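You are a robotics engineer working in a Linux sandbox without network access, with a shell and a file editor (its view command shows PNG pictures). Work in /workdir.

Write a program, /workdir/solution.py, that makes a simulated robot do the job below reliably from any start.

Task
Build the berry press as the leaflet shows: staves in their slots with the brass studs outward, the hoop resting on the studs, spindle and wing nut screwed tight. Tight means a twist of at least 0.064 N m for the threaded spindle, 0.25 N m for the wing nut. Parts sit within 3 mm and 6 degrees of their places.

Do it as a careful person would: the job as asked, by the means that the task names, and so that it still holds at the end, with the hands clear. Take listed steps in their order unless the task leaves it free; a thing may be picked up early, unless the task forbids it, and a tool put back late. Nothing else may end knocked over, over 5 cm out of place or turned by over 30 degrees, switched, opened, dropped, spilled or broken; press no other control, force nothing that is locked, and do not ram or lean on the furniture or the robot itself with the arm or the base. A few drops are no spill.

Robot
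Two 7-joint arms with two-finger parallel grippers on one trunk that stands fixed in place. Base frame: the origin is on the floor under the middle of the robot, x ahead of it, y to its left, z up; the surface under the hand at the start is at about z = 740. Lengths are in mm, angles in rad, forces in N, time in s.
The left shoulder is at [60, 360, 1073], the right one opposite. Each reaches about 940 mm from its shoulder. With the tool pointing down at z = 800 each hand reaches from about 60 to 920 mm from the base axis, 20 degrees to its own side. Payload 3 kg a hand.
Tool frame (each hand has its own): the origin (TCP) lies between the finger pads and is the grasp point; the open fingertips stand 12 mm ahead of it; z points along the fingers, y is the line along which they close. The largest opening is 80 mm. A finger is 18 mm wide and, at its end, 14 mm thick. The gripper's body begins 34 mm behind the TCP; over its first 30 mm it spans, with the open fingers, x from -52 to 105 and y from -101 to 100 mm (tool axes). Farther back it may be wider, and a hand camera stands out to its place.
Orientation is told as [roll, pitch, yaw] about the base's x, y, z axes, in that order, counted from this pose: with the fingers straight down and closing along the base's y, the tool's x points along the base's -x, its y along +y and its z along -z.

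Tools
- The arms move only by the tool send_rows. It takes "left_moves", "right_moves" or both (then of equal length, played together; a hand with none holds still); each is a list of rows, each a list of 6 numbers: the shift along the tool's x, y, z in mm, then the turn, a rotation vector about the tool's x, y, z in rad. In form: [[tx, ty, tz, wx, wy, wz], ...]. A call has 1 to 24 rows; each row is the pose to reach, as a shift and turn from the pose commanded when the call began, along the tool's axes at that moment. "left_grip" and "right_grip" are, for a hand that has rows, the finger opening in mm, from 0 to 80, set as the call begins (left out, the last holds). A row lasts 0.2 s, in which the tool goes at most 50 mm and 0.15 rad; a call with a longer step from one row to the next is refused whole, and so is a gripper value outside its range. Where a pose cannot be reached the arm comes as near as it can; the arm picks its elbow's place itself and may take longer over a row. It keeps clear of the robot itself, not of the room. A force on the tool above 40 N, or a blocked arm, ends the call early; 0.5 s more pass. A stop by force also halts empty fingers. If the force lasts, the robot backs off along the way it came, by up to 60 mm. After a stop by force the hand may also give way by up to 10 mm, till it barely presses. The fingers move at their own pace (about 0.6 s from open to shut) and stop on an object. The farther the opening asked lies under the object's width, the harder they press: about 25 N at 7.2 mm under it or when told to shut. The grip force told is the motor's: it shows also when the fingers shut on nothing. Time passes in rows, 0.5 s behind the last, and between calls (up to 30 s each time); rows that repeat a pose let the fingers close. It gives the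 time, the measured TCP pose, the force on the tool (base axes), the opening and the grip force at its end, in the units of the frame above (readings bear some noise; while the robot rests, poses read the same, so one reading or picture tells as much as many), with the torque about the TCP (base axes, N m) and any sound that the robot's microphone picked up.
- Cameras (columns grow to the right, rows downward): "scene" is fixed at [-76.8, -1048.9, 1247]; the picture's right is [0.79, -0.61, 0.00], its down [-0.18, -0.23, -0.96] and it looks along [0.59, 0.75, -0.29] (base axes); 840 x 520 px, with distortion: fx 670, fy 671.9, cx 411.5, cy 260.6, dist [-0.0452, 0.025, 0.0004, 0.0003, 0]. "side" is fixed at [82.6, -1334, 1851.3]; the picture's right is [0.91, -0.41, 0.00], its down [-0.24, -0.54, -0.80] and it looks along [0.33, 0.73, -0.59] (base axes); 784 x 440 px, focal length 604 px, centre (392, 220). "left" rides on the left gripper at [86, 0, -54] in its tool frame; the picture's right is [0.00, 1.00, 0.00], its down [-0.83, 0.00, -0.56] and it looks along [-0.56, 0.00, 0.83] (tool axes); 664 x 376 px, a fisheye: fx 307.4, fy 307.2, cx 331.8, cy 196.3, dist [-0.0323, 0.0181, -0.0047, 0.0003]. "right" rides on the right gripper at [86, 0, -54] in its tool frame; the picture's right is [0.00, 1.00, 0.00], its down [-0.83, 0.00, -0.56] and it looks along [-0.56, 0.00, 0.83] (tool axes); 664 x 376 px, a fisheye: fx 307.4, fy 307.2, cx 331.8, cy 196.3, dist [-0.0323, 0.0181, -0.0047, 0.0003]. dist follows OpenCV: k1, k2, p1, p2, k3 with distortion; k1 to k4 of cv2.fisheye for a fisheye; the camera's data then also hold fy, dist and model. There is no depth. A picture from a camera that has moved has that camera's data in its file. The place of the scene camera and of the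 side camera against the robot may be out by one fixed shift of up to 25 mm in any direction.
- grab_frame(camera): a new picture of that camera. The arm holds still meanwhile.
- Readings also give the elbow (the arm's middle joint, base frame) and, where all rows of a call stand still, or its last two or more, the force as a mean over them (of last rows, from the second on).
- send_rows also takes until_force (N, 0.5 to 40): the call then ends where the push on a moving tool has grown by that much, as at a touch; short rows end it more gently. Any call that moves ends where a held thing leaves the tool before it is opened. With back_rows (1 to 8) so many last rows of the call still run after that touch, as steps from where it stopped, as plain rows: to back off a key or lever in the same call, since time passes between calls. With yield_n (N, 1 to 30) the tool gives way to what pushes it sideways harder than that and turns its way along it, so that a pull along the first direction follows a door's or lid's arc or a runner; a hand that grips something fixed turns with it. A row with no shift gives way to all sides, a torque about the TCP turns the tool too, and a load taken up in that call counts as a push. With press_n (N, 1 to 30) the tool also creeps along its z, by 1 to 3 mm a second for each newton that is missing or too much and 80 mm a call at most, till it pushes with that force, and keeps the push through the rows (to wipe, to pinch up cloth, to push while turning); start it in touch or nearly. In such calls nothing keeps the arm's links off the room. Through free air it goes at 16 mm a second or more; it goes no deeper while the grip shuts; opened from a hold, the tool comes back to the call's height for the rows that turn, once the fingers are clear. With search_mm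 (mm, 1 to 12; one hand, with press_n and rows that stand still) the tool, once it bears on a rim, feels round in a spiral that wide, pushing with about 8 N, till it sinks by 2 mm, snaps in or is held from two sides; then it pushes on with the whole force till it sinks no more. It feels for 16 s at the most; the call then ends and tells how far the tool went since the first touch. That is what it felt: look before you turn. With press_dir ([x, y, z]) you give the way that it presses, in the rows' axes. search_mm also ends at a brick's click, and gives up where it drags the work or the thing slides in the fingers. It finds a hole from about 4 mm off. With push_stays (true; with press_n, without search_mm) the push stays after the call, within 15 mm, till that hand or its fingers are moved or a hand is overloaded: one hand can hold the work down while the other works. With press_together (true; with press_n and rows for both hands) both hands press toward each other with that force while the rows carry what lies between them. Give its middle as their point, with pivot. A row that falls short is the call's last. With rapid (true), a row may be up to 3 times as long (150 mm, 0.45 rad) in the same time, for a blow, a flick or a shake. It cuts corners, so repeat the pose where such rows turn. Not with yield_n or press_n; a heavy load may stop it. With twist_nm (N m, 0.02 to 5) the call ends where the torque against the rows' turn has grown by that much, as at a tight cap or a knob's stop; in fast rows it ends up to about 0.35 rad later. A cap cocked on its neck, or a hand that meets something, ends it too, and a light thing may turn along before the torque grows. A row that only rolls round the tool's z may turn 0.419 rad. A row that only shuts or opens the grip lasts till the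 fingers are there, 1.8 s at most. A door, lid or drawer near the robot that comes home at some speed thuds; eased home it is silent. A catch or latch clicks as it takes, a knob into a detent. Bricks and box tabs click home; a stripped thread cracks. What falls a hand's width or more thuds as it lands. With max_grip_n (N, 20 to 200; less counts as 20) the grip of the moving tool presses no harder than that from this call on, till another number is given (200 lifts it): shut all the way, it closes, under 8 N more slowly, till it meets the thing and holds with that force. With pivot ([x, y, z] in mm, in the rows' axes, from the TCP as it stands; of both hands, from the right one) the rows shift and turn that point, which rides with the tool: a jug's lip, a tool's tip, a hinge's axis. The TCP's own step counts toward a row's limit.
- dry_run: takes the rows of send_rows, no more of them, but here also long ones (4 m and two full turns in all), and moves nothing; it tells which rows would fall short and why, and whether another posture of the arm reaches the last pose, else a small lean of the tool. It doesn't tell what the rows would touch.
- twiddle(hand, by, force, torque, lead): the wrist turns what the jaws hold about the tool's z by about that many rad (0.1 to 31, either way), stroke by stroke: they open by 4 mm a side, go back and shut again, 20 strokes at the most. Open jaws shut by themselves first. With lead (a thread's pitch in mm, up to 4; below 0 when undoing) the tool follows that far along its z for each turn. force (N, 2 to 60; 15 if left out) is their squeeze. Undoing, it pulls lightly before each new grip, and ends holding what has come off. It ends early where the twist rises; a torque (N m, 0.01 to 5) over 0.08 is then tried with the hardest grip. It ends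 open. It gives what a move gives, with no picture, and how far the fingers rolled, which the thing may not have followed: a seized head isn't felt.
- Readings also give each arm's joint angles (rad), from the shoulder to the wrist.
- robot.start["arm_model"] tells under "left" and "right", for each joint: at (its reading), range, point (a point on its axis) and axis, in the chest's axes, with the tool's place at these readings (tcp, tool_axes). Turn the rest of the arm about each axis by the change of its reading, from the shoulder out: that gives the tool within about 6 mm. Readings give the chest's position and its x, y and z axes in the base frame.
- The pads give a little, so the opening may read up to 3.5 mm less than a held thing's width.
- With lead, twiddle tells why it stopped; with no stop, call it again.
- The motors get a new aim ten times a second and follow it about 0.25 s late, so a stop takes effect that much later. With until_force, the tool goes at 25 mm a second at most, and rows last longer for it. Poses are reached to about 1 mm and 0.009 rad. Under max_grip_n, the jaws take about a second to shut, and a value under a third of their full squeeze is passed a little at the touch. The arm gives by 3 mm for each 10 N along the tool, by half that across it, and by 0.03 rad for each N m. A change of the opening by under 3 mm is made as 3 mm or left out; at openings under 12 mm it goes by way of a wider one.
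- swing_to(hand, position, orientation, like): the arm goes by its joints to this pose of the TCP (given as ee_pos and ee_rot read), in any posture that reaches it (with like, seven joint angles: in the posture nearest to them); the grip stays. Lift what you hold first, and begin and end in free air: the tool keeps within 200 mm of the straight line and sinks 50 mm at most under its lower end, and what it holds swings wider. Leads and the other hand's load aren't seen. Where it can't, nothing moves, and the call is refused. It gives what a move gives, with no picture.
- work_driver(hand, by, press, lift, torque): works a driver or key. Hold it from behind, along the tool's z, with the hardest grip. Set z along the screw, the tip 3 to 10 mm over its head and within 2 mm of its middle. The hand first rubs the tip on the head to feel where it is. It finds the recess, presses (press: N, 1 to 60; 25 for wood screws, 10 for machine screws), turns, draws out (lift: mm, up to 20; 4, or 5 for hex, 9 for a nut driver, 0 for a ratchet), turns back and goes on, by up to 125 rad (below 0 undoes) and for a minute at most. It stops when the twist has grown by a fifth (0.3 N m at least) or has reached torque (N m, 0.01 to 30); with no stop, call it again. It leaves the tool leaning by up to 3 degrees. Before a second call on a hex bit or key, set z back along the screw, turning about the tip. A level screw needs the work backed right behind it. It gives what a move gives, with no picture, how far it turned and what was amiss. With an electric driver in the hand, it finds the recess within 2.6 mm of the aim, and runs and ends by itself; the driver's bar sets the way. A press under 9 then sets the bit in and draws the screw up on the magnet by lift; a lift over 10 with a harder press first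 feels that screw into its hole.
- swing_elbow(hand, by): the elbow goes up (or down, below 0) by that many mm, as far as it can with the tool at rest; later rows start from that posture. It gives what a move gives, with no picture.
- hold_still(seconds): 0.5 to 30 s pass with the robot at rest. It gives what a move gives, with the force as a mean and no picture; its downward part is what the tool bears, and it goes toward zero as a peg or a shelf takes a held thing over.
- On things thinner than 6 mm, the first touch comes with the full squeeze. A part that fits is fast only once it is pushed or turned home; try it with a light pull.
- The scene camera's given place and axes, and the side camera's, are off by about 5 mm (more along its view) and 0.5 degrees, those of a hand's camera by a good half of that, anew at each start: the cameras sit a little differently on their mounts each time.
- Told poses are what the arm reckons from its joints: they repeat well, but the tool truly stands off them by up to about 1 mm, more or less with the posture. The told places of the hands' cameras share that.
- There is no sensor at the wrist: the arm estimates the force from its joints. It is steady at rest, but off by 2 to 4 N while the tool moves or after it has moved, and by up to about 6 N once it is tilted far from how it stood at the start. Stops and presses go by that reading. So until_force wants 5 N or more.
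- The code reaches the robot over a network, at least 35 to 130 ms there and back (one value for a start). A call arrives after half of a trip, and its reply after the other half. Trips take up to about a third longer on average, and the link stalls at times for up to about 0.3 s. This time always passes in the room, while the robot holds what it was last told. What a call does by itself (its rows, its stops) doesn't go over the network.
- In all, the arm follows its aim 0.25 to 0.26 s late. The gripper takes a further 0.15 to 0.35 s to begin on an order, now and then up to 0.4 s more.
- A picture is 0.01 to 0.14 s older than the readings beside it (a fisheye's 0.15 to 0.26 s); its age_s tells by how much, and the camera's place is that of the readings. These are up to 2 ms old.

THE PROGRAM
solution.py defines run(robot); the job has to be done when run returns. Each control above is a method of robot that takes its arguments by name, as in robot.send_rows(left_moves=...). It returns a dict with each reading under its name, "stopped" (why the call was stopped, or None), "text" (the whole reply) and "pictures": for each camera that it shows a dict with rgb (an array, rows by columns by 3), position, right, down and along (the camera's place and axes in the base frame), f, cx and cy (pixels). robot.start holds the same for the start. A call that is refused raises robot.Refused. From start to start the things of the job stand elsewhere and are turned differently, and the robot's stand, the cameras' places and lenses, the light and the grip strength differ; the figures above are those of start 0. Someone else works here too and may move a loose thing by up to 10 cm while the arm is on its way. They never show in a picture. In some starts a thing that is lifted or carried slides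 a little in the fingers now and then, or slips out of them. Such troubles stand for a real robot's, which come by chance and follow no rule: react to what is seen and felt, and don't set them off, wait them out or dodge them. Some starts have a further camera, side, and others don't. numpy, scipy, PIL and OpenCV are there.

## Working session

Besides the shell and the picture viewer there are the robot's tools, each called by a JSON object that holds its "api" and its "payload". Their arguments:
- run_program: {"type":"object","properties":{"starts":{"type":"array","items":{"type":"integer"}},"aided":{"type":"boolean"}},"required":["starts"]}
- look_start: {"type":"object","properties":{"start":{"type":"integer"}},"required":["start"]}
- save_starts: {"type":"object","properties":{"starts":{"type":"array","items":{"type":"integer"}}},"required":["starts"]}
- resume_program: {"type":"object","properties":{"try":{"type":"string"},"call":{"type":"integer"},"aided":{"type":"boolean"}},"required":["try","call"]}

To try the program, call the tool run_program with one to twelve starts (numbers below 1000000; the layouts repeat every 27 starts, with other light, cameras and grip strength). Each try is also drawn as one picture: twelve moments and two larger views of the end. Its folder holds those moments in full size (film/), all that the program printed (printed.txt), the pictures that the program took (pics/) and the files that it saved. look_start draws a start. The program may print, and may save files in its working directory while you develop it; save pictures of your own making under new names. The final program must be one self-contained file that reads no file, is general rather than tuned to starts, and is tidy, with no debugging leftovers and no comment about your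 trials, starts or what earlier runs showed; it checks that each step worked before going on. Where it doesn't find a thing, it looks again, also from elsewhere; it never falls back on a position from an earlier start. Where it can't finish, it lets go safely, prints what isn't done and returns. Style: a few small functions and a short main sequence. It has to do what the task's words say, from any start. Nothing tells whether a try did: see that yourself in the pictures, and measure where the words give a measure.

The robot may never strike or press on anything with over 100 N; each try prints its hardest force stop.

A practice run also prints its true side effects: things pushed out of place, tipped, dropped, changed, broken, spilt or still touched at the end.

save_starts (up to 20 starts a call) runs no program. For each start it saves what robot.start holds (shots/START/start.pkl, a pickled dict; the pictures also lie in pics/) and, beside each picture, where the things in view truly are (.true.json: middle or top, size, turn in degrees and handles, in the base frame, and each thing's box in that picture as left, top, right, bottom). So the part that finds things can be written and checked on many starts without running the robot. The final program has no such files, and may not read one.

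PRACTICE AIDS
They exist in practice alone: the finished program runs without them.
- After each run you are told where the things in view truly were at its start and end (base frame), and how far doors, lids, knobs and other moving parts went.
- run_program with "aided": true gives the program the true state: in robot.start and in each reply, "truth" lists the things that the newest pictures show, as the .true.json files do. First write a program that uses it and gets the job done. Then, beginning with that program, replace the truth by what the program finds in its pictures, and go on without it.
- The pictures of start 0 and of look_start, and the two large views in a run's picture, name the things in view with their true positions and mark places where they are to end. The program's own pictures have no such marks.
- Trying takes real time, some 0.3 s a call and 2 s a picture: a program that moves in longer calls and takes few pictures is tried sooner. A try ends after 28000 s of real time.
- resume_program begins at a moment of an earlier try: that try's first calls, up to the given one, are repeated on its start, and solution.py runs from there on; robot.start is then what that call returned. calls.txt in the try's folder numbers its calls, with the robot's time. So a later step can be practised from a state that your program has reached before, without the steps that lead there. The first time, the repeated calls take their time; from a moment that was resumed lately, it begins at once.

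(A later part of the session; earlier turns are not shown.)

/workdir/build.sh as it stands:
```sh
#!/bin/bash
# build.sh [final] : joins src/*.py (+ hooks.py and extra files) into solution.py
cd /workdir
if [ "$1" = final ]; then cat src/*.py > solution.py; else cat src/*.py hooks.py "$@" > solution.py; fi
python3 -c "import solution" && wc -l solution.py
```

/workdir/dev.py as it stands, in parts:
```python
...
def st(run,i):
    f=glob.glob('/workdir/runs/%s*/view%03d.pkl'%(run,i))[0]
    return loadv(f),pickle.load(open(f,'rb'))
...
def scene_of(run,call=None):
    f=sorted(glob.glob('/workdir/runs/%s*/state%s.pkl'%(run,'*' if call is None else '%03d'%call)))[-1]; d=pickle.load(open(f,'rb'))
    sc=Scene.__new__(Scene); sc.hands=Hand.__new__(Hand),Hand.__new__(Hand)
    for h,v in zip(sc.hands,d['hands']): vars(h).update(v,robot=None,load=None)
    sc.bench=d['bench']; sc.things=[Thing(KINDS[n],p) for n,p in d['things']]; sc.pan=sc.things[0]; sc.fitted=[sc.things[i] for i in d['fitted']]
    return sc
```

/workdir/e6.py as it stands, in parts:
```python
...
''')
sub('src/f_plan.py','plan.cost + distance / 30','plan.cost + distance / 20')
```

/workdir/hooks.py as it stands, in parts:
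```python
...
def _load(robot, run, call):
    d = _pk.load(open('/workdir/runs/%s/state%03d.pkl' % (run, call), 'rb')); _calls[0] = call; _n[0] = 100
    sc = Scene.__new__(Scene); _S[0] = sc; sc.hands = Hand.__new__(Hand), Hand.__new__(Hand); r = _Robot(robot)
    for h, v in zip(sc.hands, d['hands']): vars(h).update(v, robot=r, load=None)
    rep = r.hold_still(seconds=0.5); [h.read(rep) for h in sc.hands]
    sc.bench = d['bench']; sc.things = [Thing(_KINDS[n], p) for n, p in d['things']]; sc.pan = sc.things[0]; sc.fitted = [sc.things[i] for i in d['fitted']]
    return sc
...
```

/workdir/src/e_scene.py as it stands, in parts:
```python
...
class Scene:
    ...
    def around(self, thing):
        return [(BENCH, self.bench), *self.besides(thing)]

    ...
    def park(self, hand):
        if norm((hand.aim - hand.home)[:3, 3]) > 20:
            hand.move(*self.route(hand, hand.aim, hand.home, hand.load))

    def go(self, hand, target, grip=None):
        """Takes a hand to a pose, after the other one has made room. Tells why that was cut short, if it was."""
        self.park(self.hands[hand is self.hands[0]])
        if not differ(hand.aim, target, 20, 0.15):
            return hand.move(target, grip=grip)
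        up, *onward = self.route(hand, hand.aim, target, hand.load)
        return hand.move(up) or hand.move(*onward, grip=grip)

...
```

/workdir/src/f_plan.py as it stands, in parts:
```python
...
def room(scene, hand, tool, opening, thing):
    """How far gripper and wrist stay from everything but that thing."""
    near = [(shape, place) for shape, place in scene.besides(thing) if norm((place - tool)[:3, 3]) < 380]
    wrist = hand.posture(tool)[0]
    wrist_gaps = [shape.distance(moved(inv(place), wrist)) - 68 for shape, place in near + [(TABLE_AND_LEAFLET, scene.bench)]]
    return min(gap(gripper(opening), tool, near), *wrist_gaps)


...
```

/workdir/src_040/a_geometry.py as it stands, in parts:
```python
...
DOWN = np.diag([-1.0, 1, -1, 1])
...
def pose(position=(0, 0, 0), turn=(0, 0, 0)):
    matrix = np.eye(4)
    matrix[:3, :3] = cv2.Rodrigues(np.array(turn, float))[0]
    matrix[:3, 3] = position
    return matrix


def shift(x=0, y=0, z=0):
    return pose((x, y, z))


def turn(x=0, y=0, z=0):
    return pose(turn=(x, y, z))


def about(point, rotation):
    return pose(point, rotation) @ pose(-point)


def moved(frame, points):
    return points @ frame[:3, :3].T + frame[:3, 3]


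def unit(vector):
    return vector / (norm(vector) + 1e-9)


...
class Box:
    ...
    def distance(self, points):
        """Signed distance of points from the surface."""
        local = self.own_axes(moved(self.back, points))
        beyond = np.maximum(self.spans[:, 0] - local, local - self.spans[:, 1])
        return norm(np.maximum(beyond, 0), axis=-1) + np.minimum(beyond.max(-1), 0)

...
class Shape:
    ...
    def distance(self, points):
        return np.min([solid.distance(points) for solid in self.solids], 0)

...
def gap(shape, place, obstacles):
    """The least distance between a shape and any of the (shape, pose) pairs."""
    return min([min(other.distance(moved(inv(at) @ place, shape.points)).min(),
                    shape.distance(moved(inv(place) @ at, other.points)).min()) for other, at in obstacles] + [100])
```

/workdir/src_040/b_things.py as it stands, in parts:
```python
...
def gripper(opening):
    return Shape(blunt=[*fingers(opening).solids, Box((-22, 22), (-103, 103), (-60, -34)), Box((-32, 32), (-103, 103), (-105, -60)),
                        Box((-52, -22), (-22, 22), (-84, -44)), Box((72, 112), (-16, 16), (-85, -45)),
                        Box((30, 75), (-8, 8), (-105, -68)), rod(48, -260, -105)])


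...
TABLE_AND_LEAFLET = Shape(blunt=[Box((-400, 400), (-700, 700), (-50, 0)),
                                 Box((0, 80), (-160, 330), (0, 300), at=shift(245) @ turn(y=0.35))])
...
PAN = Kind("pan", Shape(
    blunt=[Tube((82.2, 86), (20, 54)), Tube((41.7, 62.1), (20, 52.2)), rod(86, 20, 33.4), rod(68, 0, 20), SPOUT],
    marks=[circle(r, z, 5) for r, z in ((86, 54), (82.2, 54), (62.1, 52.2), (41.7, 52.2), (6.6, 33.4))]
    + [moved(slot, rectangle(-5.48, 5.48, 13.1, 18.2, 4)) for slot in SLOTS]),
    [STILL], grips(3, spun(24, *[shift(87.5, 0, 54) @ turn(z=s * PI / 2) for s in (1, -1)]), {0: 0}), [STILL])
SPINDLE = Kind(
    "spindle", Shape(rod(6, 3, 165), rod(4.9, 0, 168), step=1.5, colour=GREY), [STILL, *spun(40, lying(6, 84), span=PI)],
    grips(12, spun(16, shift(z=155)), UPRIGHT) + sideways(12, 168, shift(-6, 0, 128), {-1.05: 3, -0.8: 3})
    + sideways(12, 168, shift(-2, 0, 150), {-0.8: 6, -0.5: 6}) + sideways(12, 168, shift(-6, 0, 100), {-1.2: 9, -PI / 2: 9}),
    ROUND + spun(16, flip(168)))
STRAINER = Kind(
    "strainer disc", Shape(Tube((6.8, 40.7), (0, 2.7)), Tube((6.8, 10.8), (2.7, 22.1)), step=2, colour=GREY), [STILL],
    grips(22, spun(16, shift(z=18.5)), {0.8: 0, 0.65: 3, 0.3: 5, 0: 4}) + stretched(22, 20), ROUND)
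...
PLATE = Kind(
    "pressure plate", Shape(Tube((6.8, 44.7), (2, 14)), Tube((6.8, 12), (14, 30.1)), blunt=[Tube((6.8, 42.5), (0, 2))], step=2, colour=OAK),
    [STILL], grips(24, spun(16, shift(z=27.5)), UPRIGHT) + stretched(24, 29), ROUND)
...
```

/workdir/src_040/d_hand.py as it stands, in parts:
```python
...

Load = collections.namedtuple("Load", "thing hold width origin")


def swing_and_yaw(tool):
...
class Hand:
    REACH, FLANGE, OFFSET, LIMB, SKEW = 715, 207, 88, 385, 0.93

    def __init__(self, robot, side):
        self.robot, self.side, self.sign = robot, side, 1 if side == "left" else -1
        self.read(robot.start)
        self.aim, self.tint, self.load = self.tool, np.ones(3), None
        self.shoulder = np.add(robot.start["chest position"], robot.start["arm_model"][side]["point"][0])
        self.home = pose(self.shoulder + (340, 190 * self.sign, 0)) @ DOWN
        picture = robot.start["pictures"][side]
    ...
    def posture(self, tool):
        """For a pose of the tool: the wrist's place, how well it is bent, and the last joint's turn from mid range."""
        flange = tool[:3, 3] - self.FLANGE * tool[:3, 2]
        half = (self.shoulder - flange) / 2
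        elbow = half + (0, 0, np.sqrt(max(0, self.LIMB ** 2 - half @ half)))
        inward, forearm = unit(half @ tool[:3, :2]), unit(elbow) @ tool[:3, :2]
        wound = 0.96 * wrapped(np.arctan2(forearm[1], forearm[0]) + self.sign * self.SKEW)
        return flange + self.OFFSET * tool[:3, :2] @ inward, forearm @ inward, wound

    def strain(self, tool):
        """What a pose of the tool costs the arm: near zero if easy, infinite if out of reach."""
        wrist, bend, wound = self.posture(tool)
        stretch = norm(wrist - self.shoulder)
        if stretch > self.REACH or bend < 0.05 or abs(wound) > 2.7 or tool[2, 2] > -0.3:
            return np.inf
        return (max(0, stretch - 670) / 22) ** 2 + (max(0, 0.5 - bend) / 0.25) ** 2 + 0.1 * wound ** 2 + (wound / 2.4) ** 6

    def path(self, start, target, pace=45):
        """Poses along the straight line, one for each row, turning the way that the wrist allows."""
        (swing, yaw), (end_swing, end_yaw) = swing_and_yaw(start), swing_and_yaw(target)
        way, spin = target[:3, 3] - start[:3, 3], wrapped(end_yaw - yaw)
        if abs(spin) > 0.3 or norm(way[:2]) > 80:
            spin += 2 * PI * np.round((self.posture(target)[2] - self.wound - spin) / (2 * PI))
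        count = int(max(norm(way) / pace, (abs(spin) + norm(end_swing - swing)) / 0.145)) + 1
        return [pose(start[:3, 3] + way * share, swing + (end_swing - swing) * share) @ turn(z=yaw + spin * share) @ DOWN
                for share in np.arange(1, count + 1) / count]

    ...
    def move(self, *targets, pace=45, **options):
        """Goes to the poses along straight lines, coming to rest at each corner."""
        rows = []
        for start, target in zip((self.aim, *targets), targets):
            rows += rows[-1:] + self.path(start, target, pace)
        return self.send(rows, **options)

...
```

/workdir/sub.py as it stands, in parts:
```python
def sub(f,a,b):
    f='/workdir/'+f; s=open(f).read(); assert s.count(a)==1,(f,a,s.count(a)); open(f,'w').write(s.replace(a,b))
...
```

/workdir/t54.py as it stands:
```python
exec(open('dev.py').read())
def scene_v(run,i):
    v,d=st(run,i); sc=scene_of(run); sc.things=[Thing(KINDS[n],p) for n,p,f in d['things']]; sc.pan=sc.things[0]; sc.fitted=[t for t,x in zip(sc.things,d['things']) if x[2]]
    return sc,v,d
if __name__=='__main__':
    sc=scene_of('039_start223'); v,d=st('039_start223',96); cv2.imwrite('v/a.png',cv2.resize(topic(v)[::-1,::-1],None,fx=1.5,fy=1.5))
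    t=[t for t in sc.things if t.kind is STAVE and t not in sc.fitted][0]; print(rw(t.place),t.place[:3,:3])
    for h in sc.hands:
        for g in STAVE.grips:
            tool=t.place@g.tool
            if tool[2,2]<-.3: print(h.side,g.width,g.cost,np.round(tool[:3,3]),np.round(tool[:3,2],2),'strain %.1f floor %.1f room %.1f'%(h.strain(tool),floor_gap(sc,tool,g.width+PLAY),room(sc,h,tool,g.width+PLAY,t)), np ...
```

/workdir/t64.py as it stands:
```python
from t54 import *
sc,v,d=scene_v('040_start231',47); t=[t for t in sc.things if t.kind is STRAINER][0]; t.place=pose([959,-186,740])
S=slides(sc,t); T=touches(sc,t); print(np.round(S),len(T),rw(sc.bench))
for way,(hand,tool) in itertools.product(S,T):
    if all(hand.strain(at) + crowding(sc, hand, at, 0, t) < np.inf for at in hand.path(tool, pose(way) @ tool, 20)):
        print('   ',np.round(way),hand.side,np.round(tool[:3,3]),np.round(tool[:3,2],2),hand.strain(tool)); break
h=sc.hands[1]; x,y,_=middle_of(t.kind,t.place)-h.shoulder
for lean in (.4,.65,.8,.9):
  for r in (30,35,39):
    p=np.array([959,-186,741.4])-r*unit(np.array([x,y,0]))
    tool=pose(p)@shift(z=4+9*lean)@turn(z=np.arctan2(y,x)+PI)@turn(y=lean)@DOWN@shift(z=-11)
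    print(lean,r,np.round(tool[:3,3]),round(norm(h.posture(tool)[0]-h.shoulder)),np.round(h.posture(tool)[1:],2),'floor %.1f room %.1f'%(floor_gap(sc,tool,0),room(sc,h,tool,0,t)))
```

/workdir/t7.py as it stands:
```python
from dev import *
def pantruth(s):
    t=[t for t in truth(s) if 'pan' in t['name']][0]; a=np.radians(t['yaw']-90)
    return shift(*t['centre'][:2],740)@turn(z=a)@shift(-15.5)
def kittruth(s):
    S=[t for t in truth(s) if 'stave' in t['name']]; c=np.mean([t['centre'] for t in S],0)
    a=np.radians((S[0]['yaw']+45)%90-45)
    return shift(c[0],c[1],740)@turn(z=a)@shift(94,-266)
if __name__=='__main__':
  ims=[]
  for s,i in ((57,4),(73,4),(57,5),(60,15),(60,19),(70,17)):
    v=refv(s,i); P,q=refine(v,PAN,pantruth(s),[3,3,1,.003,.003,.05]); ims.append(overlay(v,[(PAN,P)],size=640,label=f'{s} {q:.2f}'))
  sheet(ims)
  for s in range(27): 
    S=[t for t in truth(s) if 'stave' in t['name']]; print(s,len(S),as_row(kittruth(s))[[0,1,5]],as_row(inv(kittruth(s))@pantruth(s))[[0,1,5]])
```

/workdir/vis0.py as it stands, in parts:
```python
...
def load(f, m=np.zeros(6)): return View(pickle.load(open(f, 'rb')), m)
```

```bash
cd /workdir; cut -c1-200 runs/041_start231/log.txt | head -40
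```

```text
[209 486s] === strainer disc (cpu 1 wall 401)
[209 486s] plan strainer disc right cost 2.3 at [ 898. -204.  746.] lean 0.58>0.80 wound 1.7>0.2
[214 495s]   follow v101 strainer disc False 0.07/0.08 [ 897.7 -203.8  745.9] tilt 13 d [ 0.  0. -0. -0. -0. -0.]
[227 511s]   CONFIRM v102 strainer disc True 0.64 0.74 [ 960. -186.  751.] axis [-0.  0.  1.] from [ 900. -204.  757.]
[227 511s] plan strainer disc NONE
[227 511s]   STOPOVERS 0 None cpu 0
[227 511s] plan strainer disc NONE
[239 551s]   CONFIRM v105 strainer disc True 0.62 0.76 [ 959. -187.  751.] axis [0. 0. 1.] from [ 960. -186.  751.]
[239 551s] plan strainer disc NONE
[239 551s]   STOPOVERS 0 None cpu 0
[239 551s] plan strainer disc NONE
[239 551s]   PUSH ways 3 [[-65.0, 113.0, 0.0], [-45.0, 78.0, 0.0]] cpu 1
[243 565s]   ! send r F touch [921.8, -198.2, 758.2] [2.1, -1.9, 1.1] 0.0  
[244 570s]   ! send r the arm was blocked (forearm on something outside) [863.1, -93.1, 759.1] [1.6, -3.5, 0.0] 0.0 {'the right forearm leant on something, up to 32 N': ''} 
[245 571s]   ! send r  [862.5, -93.6, 808.6] [1.6, -2.7, 0.0] 0.0 {'the right forearm leant on something, up to 5 N': ''} 
[258 587s]   CONFIRM v108 strainer disc True 0.64 0.73 [909. -99. 751.] axis [-0.  0.  1.] from [894. -74. 751.]
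[258 587s]   PUSHED True [909. -99. 751.]
[258 587s] plan strainer disc right cost 10.5 at [909. -99. 740.] lean 0.80>0.80 wound 1.4>0.1
[263 623s]   follow v111 strainer disc True 0.78/0.79 [907.8 -99.  738.9] tilt 0 d [-1.3  0.3 -1.   0.   0.   0. ]
[265 626s]   ! send r the arm was blocked [898.6, -98.9, 761.9] [1.8, -1.8, 0.7] 36.4 {'the right forearm leant on something, up to 16 N': ''} 
[266 627s] plan strainer disc right cost 10.7 at [908. -99. 739.] lean 0.80>0.80 wound 2.0>0.0
[270 632s]   follow v112 strainer disc True 0.77/0.80 [907.9 -98.8 738.9] tilt 0 d [ 0.1  0.2 -0.   0.   0.   0.3]
[273 636s]   ! send r  [901.9, -100.6, 759.8] [2.1, -3.2, 2.3] 21.6 {'the right forearm leant on something, up to 19 N': ''} 
[273 636s]   took, opening 21.6 off [0.4 0.  0.8 0.  0.2 0. ]
[277 644s]   hold v113 0.73/0.71/0.72 d [-0.7  0.3 -1.3] [ 0.  -0.7  0. ]
[281 648s]   hold v114 0.72/0.72/0.72 d [ 0.1 -0.  -0.2] [-0. -0. -0.]
[281 648s]   lowest 50.4 of 157.1
[283 652s]   steer miss [-0.25 -0.08  0.42] rot [-0.2  0.2 -0.1]
[285 659s]   lowered True height 50.1
[289 664s]   INSPECT v115 True 0.97/0.80
[289 664s] === spring (cpu 67 wall 615)
[289 664s] plan spring right cost 0.1 at [ 591. -366.  751.] lean 0.00>0.00 wound 0.7>0.0
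[293 669s]   follow v116 spring True 0.54 [ 591.4 -364.3  749.3] tilt 0 d [ 0.8  1.1 -1.7  0.   0.   3.4]
[296 673s]   took, opening 21.6 off [ 0.1  0.   0.9 -0.   0.1  0. ]
[300 678s]   hold v117  d [-0.  0.  0.] [-0.  0.  0.]
[304 682s]   hold v118  d [-0.  0.  0.] [-0. -0. -0.]
[304 682s]   lowest 57.7 of 135.1
[310 690s]   steer miss [ 0.14  0.09 -0.15] rot [-0.3  0.2 -0.2]
[312 696s]   lowered True height 57.7
[316 699s]   INSPECT v119 True 0.97/0.55
```

```bash
cd /workdir; grep -l "leant" runs/0[34]*/log.txt; cat t14.py; cat > t65.py <<'E'
from t54 import *
sc=scene_of('041_start231'); h=sc.hands[1]; sp=[t for t in sc.things if t.kind is SPINDLE][0]
def show(tool):
    w=h.posture(tool)[0]; half=(h.shoulder-w)/2; e=w+half+(0,0,np.sqrt(max(0,385**2-half@half)))
    u=unit(e-w); print(np.round(tool[:3,3]),np.round(tool[:3,2],2),'wrist',np.round(w),'dir',np.round(u,2),[round(SPINDLE.shape.distance(moved(inv(sp.place),w+u*k))) for k in range(0,250,30)],'pan',[round(PAN.shape.distance(moved(inv(sc.pan.place),w+u*k))) for k in range(0,250,60)])
for i,p in ((111,(898.6,-98.9,761.9)),(112,(901.9,-100.6,759.8))):
    T=st('041_start231',i)[0].tool.copy(); show(T); T[:3,3]=p; show(T)
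x,y,_=np.array([959,-187,0])-h.shoulder
for a in around(12):
    T=pose([863,-93,759])@turn(z=np.arctan2(y,x)+a)@turn(y=.8)@DOWN
    if T[0,2]>.6: show(T)
E
python3 t65.py
```

```text
runs/041_start231/log.txt
from t7 import *
class FakeRobot:
    def __init__(s,n): s.start=pickle.load(open(f'shots/{n}/start.pkl','rb'))
def truescene(n):
    sc=Scene(FakeRobot(n)); sc.bench=kittruth(n)@shift(1,.8); sc.pan.place=pantruth(n)
    for h in sc.hands: h.aim=h.home
    sc.add(SPINDLE,sc.bench@SOCKET); [sc.add(STAVE,sc.bench@r) for r in RACK]
    sc.add(WASHER,sc.bench@shift(-93.5,-363,19.3))
    for t in truth(n):
        for nm,k in (('spacer',SPACER),('plate',PLATE),('spring',SPRING),('hoop',HOOP),('disc',STRAINER)):
            if nm in t['name']:
                R=turn(z=np.radians(t['yaw']+90)); c=np.array(t['centre'],float)
                if t['tilt']>60: R=R@turn(y=PI/2)
                elif t['tilt']>3:
                    b=moved(inv(sc.bench),c); q=np.array([np.clip(b[0],-125,125),np.clip(b[1],-380,-150),0]); d=sc.bench[:3,:3]@unit((b-q)*(1,1,0)); R=pose(turn=np.cross([0,0,1],d)*np.radians(t['tilt']))@R; c[2]+=1.5
                sc.add(k,unrolled(k,pose(c)@R@pose(-k.shape.middle)))
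    return sc
def desc(p):
    if p is None: return 'NONE'
    sw=lambda T:round(norm(swing_and_yaw(T)[0]),1)
    return f'{p.hand.side[0]}{p.cost:.0f}'+('' if p.thing.kind is STAVE else f'/{sw(p.thing.place@p.grip.tool)}')
def dry(sc):
    W=work_place(sc); out=[str(np.round((inv(sc.bench)@W)[:2,3])),'pan '+desc(p:=best_plan(sc,[sc.pan],[W]))+' %.1f'%norm(unit((sc.pan.place@p.grip.tool-sc.pan.place)[:2,3])-unit((W-sc.pan.place)[:2,3]))]; sc.pan.place=W
    for kind,seat in STEPS:
        ths=[t for t in sc.things if t.kind is kind and t not in sc.fitted]
        if not ths: continue
        goals=[W@shift(z=seat.entry-SINK)@seat.place@tw for tw in kind.twins]; p=best_plan(sc,ths,goals); txt=desc(p)
        if not p:
            s=stopovers(sc,ths[0],goals); q=best_plan(sc,ths[:1],s); txt='VIA '+desc(q)
            if q: ths[0].place=q.goal; p=best_plan(sc,ths,goals); txt+='>'+desc(p)
        th=p.thing if p else ths[0]; th.place=W@seat.place@shift(z=-7*(kind is SPINDLE)); sc.fitted.append(th); out.append(('' if kind is STAVE else kind.name[:4]+' ')+txt)
    return ' '.join(out)
if __name__=='__main__':
  for n in [int(a) for a in sys.argv[1:]] or range(27):
    t=time.time(); print(n,dry(truescene(n)),f'{time.time()-t:.0f}s',flush=True)
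[868. -99. 794.] [ 0.72 -0.01 -0.69] wrist [ 669. -150.  888.] dir [-0.71 -0.25  0.66] [131, 132, 137, 147, 161, 180, 201, 224, 248] pan [107, 145, 189, 237, 287]
[899. -99. 762.] [ 0.72 -0.01 -0.69] wrist [ 700. -150.  855.] dir [-0.75 -0.25  0.61] [145, 141, 142, 146, 153, 165, 180, 200, 221] pan [89, 116, 153, 197, 244]
[ 867. -109.  794.] [ 0.69  0.17 -0.7 ] wrist [ 667. -170.  876.] dir [-0.7  -0.22  0.68] [150, 152, 157, 164, 177, 193, 212, 233, 256] pan [108, 145, 189, 237, 288]
[ 902. -101.  760.] [ 0.69  0.17 -0.7 ] wrist [ 702. -162.  842.] dir [-0.75 -0.23  0.62] [156, 152, 152, 156, 163, 173, 187, 204, 224] pan [90, 112, 148, 191, 238]
[863. -93. 759.] [ 0.68 -0.23 -0.7 ] wrist [ 672. -111.  876.] dir [-0.72 -0.29  0.63] [97, 97, 102, 111, 127, 146, 169, 194, 220] pan [84, 122, 165, 211, 261]
[863. -93. 759.] [ 0.7   0.14 -0.7 ] wrist [ 665. -158.  843.] dir [-0.69 -0.23  0.68] [137, 139, 145, 153, 163, 177, 194, 214, 236] pan [75, 111, 155, 204, 256]
```

```bash
cd /workdir; ls runs/041_start231/film runs/041_start231; python3 - <<'E'
import pickle
d=pickle.load(open('/workdir/shots/0/start.pkl','rb')); import pprint; pprint.pprint(d['arm_model']['right'],width=200)
E
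```

```text
runs/041_start231:
calls.txt
film
film.png
fits.pkl
log.txt
pics
printed.txt
solution.py
state209.pkl
state289.pkl
state316.pkl
view101.pkl
view102.pkl
view103.pkl
view104.pkl
view105.pkl
view106.pkl
view107.pkl
view108.pkl
view109.pkl
view110.pkl
view111.pkl
view112.pkl
view113.pkl
view114.pkl
view115.pkl
view116.pkl
view117.pkl
view118.pkl
view119.pkl

runs/041_start231/film:
00_0s.png
01_30s.png
02_60s.png
03_90s.png
04_129s.png
05_169s.png
06_199s.png
07_247s.png
08_308s.png
09_470s.png
10_570s.png
11_699s.png
{'at': [0.08831, 0.04957, 0.03299, 2.07363, -0.00227, 1.0191, 0.12479],
 'axis': [[0.0, 0.0, 1.0], [-0.0882, 0.9961, 0.0], [0.0493, 0.0044, 0.9988], [-0.121, 0.9927, 0.0016], [0.845, 0.1039, -0.5246], [-0.1221, 0.9925, -0.0002], [-0.0006, -0.0003, -1.0]],
 'point': [[60.0, -360.0, 0.0], [60.0, -360.0, 0.0], [75.6, -358.6, 315.6], [157.4, -348.6, 311.5], [524.8, -303.6, 180.3], [524.8, -303.6, 180.3], [612.1, -292.9, 73.2]],
 'range': [[-2.86234, 2.86234], [-1.72788, 1.72788], [-2.86234, 2.86234], [0.10472, 3.03687], [-2.86234, 2.86234], [-0.57596, 3.12414], [-3.64774, 2.07694]],
 'slides': [False, False, False, False, False, False, False],
 'tcp': [612.0, -293.0, -26.8],
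 'tool_axes': [[-1.0, 0.0024, 0.0006], [0.0024, 1.0, -0.0003], [-0.0006, -0.0003, -1.0]]}
```

View /workdir/runs/041_start231/film.png

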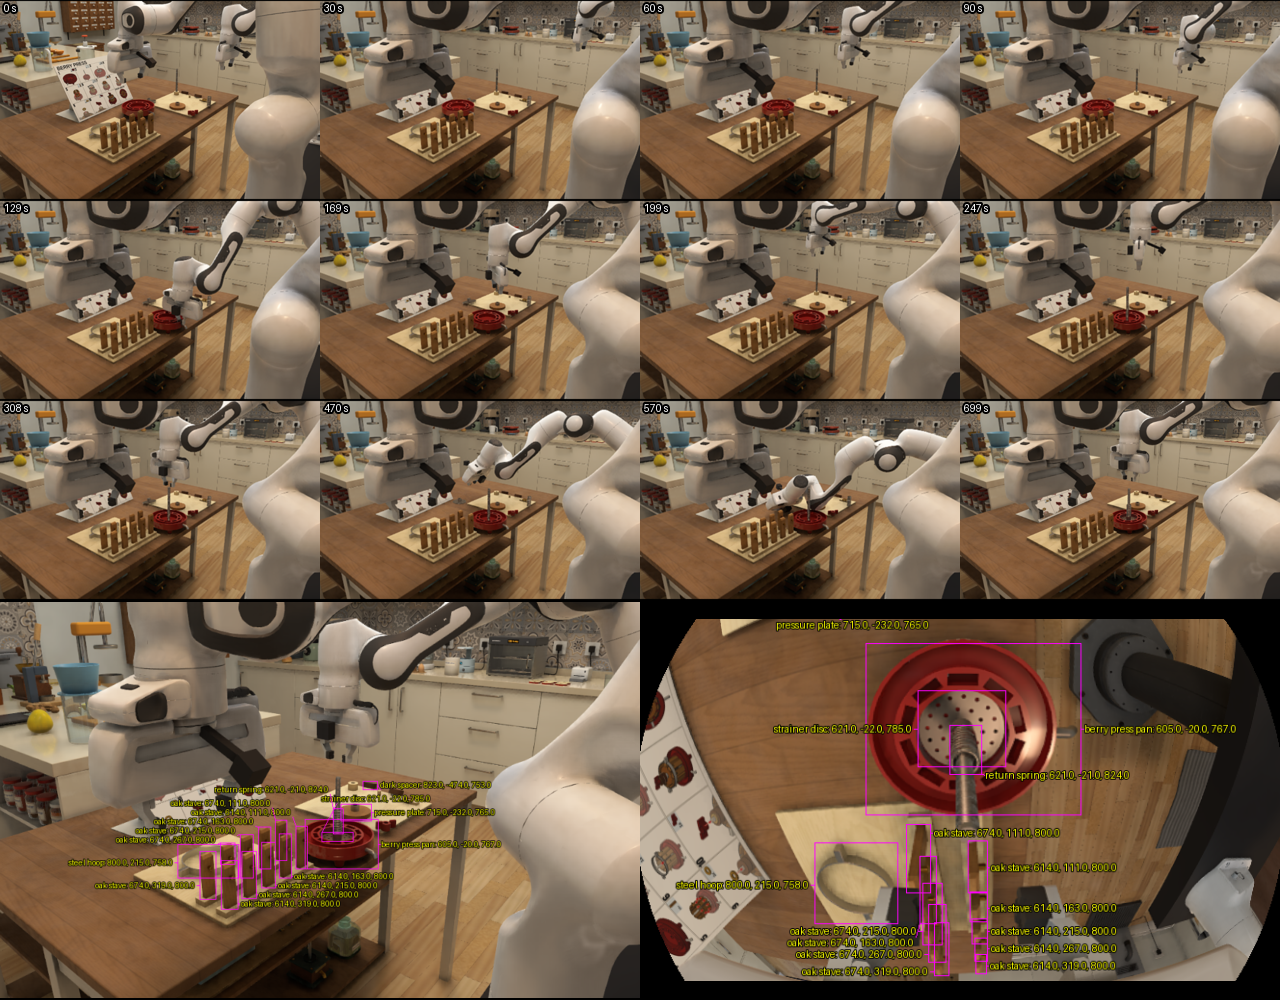

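```bash
cd /workdir; cat > /tmp/x.py <<'E'
def run(robot):
    sc = _load(robot, '041_start231', 209); h = sc.hands[1]; h.aim = h.tool
    M = _pk.load(open('/workdir/shots/0/start.pkl','rb'))['arm_model']['right']
    def fk(tag):
        q = h.robot.hold_still(seconds=.5)['right_joint angles']; T = shift(z=1073)
        for j in range(5): T = T @ about(np.array(M['point'][j]), np.array(M['axis'][j]) * (q[j] - M['at'][j]))
        print(tag, np.round(h.tool[:3, 3]), 'wrist', np.round(moved(T, np.array(M['point'][5]))), 'model', np.round(h.posture(h.tool)[0]), 'ax6', T[:3, :3] @ M['axis'][5], 'ax5', T[:3, :3] @ M['axis'][4])
    for i in (111, 112):
        T = _pk.load(open('/workdir/runs/041_start231/view%03d.pkl' % i, 'rb'))['tool']
        sc.go(h, T, grip=36); fk(i); print(h.move(T @ shift(z=25))); fk(i)
    sc.park(h)
E
./build.sh /tmp/x.py
```

```text
1552 solution.py
```

{"api": "resume_program", "payload": {"try": "040_start231", "call": 252}}

```text
start 231: the program ran to its end; ended at 511 s after 14 calls; force stops 0; side effects: none; picture: runs/042_start231/film.png
truly, at the start (base frame, mm): berry press pan middle [817.0, -39.0, 767.0], turned -93.0 degrees; oak stave middle [614.0, 319.0, 800.0], turned -90.0 degrees; oak stave middle [614.0, 267.0, 800.0], turned -90.0 degrees; oak stave middle [614.0, 215.0, 800.0], turned -90.0 degrees; oak stave middle [614.0, 163.0, 800.0], turned -90.0 degrees; oak stave middle [614.0, 111.0, 800.0], turned -90.0 degrees; oak stave middle [674.0, 319.0, 800.0], turned -90.0 degrees; oak stave middle [674.0, 267.0, 800.0], turned -90.0 degrees; oak stave middle [674.0, 215.0, 800.0], turned -90.0 degrees; oak stave middle [674.0, 163.0, 800.0], turned -90.0 degrees; oak stave middle [674.0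, 111.0, 800.0], turned -90.0 degrees; steel hoop middle [800.0, 215.0, 758.0], turned -90.0 degrees; strainer disc middle [898.0, -204.0, 759.0], turned 156.0 degrees; return spring middle [591.0, -365.0, 778.0], turned 37.0 degrees; pressure plate middle [715.0, -232.0, 765.0], turned -90.0 degrees; dark spacer middle [823.0, -474.0, 753.0], turned -99.0 degrees
truly, at the end (base frame, mm): berry press pan middle [605.0, -20.0, 767.0], turned -94.0 degrees; oak stave middle [614.0, 319.0, 800.0], turned -90.0 degrees; oak stave middle [614.0, 267.0, 800.0], turned -90.0 degrees; oak stave middle [614.0, 215.0, 800.0], turned -90.0 degrees; oak stave middle [614.0, 163.0, 800.0], turned -90.0 degrees; oak stave middle [614.0, 111.0, 800.0], turned -90.0 degrees; oak stave middle [674.0, 319.0, 800.0], turned -90.0 degrees; oak stave middle [674.0, 267.0, 800.0], turned -90.0 degrees; oak stave middle [674.0, 215.0, 800.0], turned -90.0 degrees; oak stave middle [674.0, 163.0, 800.0], turned -90.0 degrees; oak stave middle [674.0, 111.0, 800.0], turned -90.0 degrees; steel hoop middle [800.0, 215.0, 758.0], turned -90.0 degrees; strainer disc middle [958.0, -185.0, 751.0], turned 154.0 degrees; return spring middle [591.0, -365.0, 778.0], turned 37.0 degrees; pressure plate middle [715.0, -232.0, 765.0], turned -90.0 degrees; dark spacer middle [823.0, -474.0, 753.0], turned -99.0 degrees
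111 [867. -98. 794.] wrist [ 704. -182.  926.] model [ 669. -149.  887.] ax6 [-0.67  0.21 -0.71] ax5 [ 0.74  0.17 -0.65]
None
111 [886. -99. 777.] wrist [ 715. -180.  899.] model [ 687. -150.  870.] ax6 [-0.65  0.34 -0.68] ax5 [ 0.76  0.21 -0.62]
112 [ 867. -109.  794.] wrist [ 706. -222.  903.] model [ 667. -170.  876.] ax6 [-0.69  0.41 -0.59] ax5 [ 0.7   0.2  -0.68]
None
112 [ 884. -105.  776.] wrist [ 715. -212.  878.] model [ 684. -166.  859.] ax6 [-0.66  0.54 -0.52] ax5 [ 0.72  0.25 -0.64]
```

```bash
cd /workdir; cat > t66.py <<'E'
from t54 import *
sc=scene_of('041_start231'); h=sc.hands[1]; sp=[t for t in sc.things if t.kind is SPINDLE][0]; pl=[t for t in sc.things if t.kind is PLATE][0]
def show(tool):
    flange=tool[:3,3]-207*tool[:3,2]; half=(h.shoulder-flange)/2; elbow=half+(0,0,np.sqrt(max(0,385**2-half@half)))
    f=tool[:3,:2]@unit(elbow@tool[:3,:2]); w=flange+88*f; a=np.cross(tool[:3,2],f)
    print(np.round(tool[:3,3]),'wrist',np.round(w),'ax6',np.round(a,2),'bend %.2f'%h.posture(tool)[1],[[round(t.kind.shape.distance(moved(inv(t.place),w+a*k))) for k in (0,40,80)] for t in (sc.pan,sp,pl)])
for i in (111,112):
    T=st('041_start231',i)[0].tool.copy(); show(T); show(T@shift(z=25)); show(T@shift(z=47))
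E
python3 t66.py
```

```text
[868. -99. 794.] wrist [ 686. -172.  905.] ax6 [-0.59  0.52 -0.62] bend 0.36 [[136, 100, 67], [158, 130, 104], [137, 129, 125]]
[886. -99. 777.] wrist [ 699. -167.  882.] ax6 [-0.54  0.61 -0.57] bend 0.41 [[118, 81, 46], [159, 127, 96], [117, 110, 112]]
[901. -99. 762.] wrist [ 709. -160.  861.] ax6 [-0.49  0.7  -0.52] bend 0.47 [[103, 64, 28], [158, 124, 90], [102, 97, 108]]
[ 867. -109.  794.] wrist [ 671. -182.  878.] ax6 [-0.41  0.89 -0.19] bend 0.22 [[118, 88, 69], [162, 123, 85], [113, 123, 141]]
[ 884. -105.  776.] wrist [ 687. -174.  860.] ax6 [-0.38  0.91 -0.15] bend 0.27 [[104, 72, 54], [160, 121, 81], [96, 108, 130]]
[ 899. -101.  761.] wrist [ 701. -167.  844.] ax6 [-0.36  0.92 -0.13] bend 0.33 [[94, 61, 40], [160, 121, 82], [84, 98, 123]]
```

```bash
cd /workdir; (python3 t14.py $(seq 0 2 26) > /tmp/b0.txt & python3 t14.py $(seq 1 2 26) > /tmp/b1.txt; wait); sort -n /tmp/b0.txt /tmp/b1.txt | sed 's/ [0-9]*s$//' > /tmp/before.txt
cat > e7.py <<'E'
from sub import *
f='src/d_hand.py'
sub(f,'''Load = collections.namedtuple("Load", "thing hold width origin")
''','''Load = collections.namedtuple("Load", "thing hold width origin")
Posture = collections.namedtuple("Posture", "wrist bend wound housing")
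''')
sub(f,'''"""For a pose of the tool: the wrist's place, how well it is bent, and the last joint's turn from mid range."""''',
'''"""For a pose of the tool: the wrist's place, how well it is bent, the last joint's turn from mid range, and where the forearm bulges."""''')
sub(f,'''        return flange + self.OFFSET * tool[:3, :2] @ inward, forearm @ inward, wound
''','''        housing = flange + tool[:3, :2] @ (self.OFFSET * unit(forearm) + self.BULGE * unit(forearm[::-1] * (-1, 1)))
        return Posture(flange + self.OFFSET * tool[:3, :2] @ inward, forearm @ inward, wound, housing)
''')
sub(f,'REACH, FLANGE, OFFSET, LIMB, SKEW = 715, 207, 88, 385, 0.93','REACH, FLANGE, OFFSET, BULGE, LIMB, SKEW = 715, 207, 88, 80, 385, 0.93')
sub(f,'wrist, bend, wound = self.posture(tool)','wrist, bend, wound, _ = self.posture(tool)')
sub(f,'self.posture(target)[2]','self.posture(target).wound')
f='src/f_plan.py'
sub(f,'''    wrist = hand.posture(tool)[0]
    wrist_gaps = [shape.distance(moved(inv(place), wrist)) - 68 for shape, place in near + [(TABLE_AND_LEAFLET, scene.bench)]]
    return min(gap(gripper(opening), tool, near), *wrist_gaps)
''','''    wrist, _, _, housing = hand.posture(tool)
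    arm_gaps = [min(shape.distance(moved(inv(place), np.array([wrist, housing]))) - (68, 52))
                for shape, place in near + [(TABLE_AND_LEAFLET, scene.bench)]]
    return min(gap(gripper(opening), tool, near), *arm_gaps)
''')
E
python3 e7.py; cat >> t66.py <<'E'
    print(h.posture(T@shift(z=47)).housing, room(sc,h,T@shift(z=47),36,[t for t in sc.things if t.kind is STRAINER][0]))
E
python3 t66.py | grep -v wrist;  (python3 t14.py $(seq 0 2 26) > /tmp/b0.txt & python3 t14.py $(seq 1 2 26) > /tmp/b1.txt; wait); sort -n /tmp/b0.txt /tmp/b1.txt | sed 's/ [0-9]*s$//' > /tmp/after.txt; diff /tmp/before.txt /tmp/after.txt; python3 t64.py | head -12
```

```text
[ 669.939 -103.55   820.027] -24.11858701959836
[672.248 -92.864 833.647] -12.157237849251416
12c12
< 11 [-115.   36.] pan r1/0.0 0.0 spin r1/0.2 stra r0/0.8 spri r4/0.8 r3 r3 r3 l2 l2 r9 r10 l7 l7 l6 hoop l0/0.0 pres r0/0.0 spac r1/0.2 wash r0/0.0
---
> 11 [-115.   36.] pan r1/0.0 0.0 spin r1/0.2 stra r1/0.8 spri r4/0.8 r3 r3 r3 l2 l2 r9 r10 l7 l7 l6 hoop l0/0.0 pres r0/0.0 spac r1/0.2 wash r0/0.0
[[-26. -15.   0.]
 [-65. 113.   0.]] 4 [740.1 -50.7 739.7   0.    0.    0.1]
    [-26. -15.   0.] right [ 921. -188.  760.] [ 0.68 -0.23 -0.7 ] 4.14459189443631Traceback (most recent call last):
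  File "/workdir/t64.py", line 12, in <module>
    print(lean,r,np.round(tool[:3,3]),round(norm(h.posture(tool)[0]-h.shoulder)),np.round(h.posture(tool)[1:],2),'floor %.1f room %.1f'%(floor_gap(sc,tool,0),room(sc,h,tool,0,t)))
                                                                                 ~~~~~~~~^^^^^^^^^^^^^^^^^^^^^^^
    return _wrapfunc(a, 'round', decimals=decimals, out=out)
    return _wrapit(obj, method, *args, **kwds)
    conv = _array_converter(obj)
ValueError: setting an array element with a sequence. The requested array has an inhomogeneous shape after 1 dimensions. The detected shape was (3,) + inhomogeneous part.
```

```bash
cd /workdir
./build.sh force.py
```

```text
1570 solution.py
```

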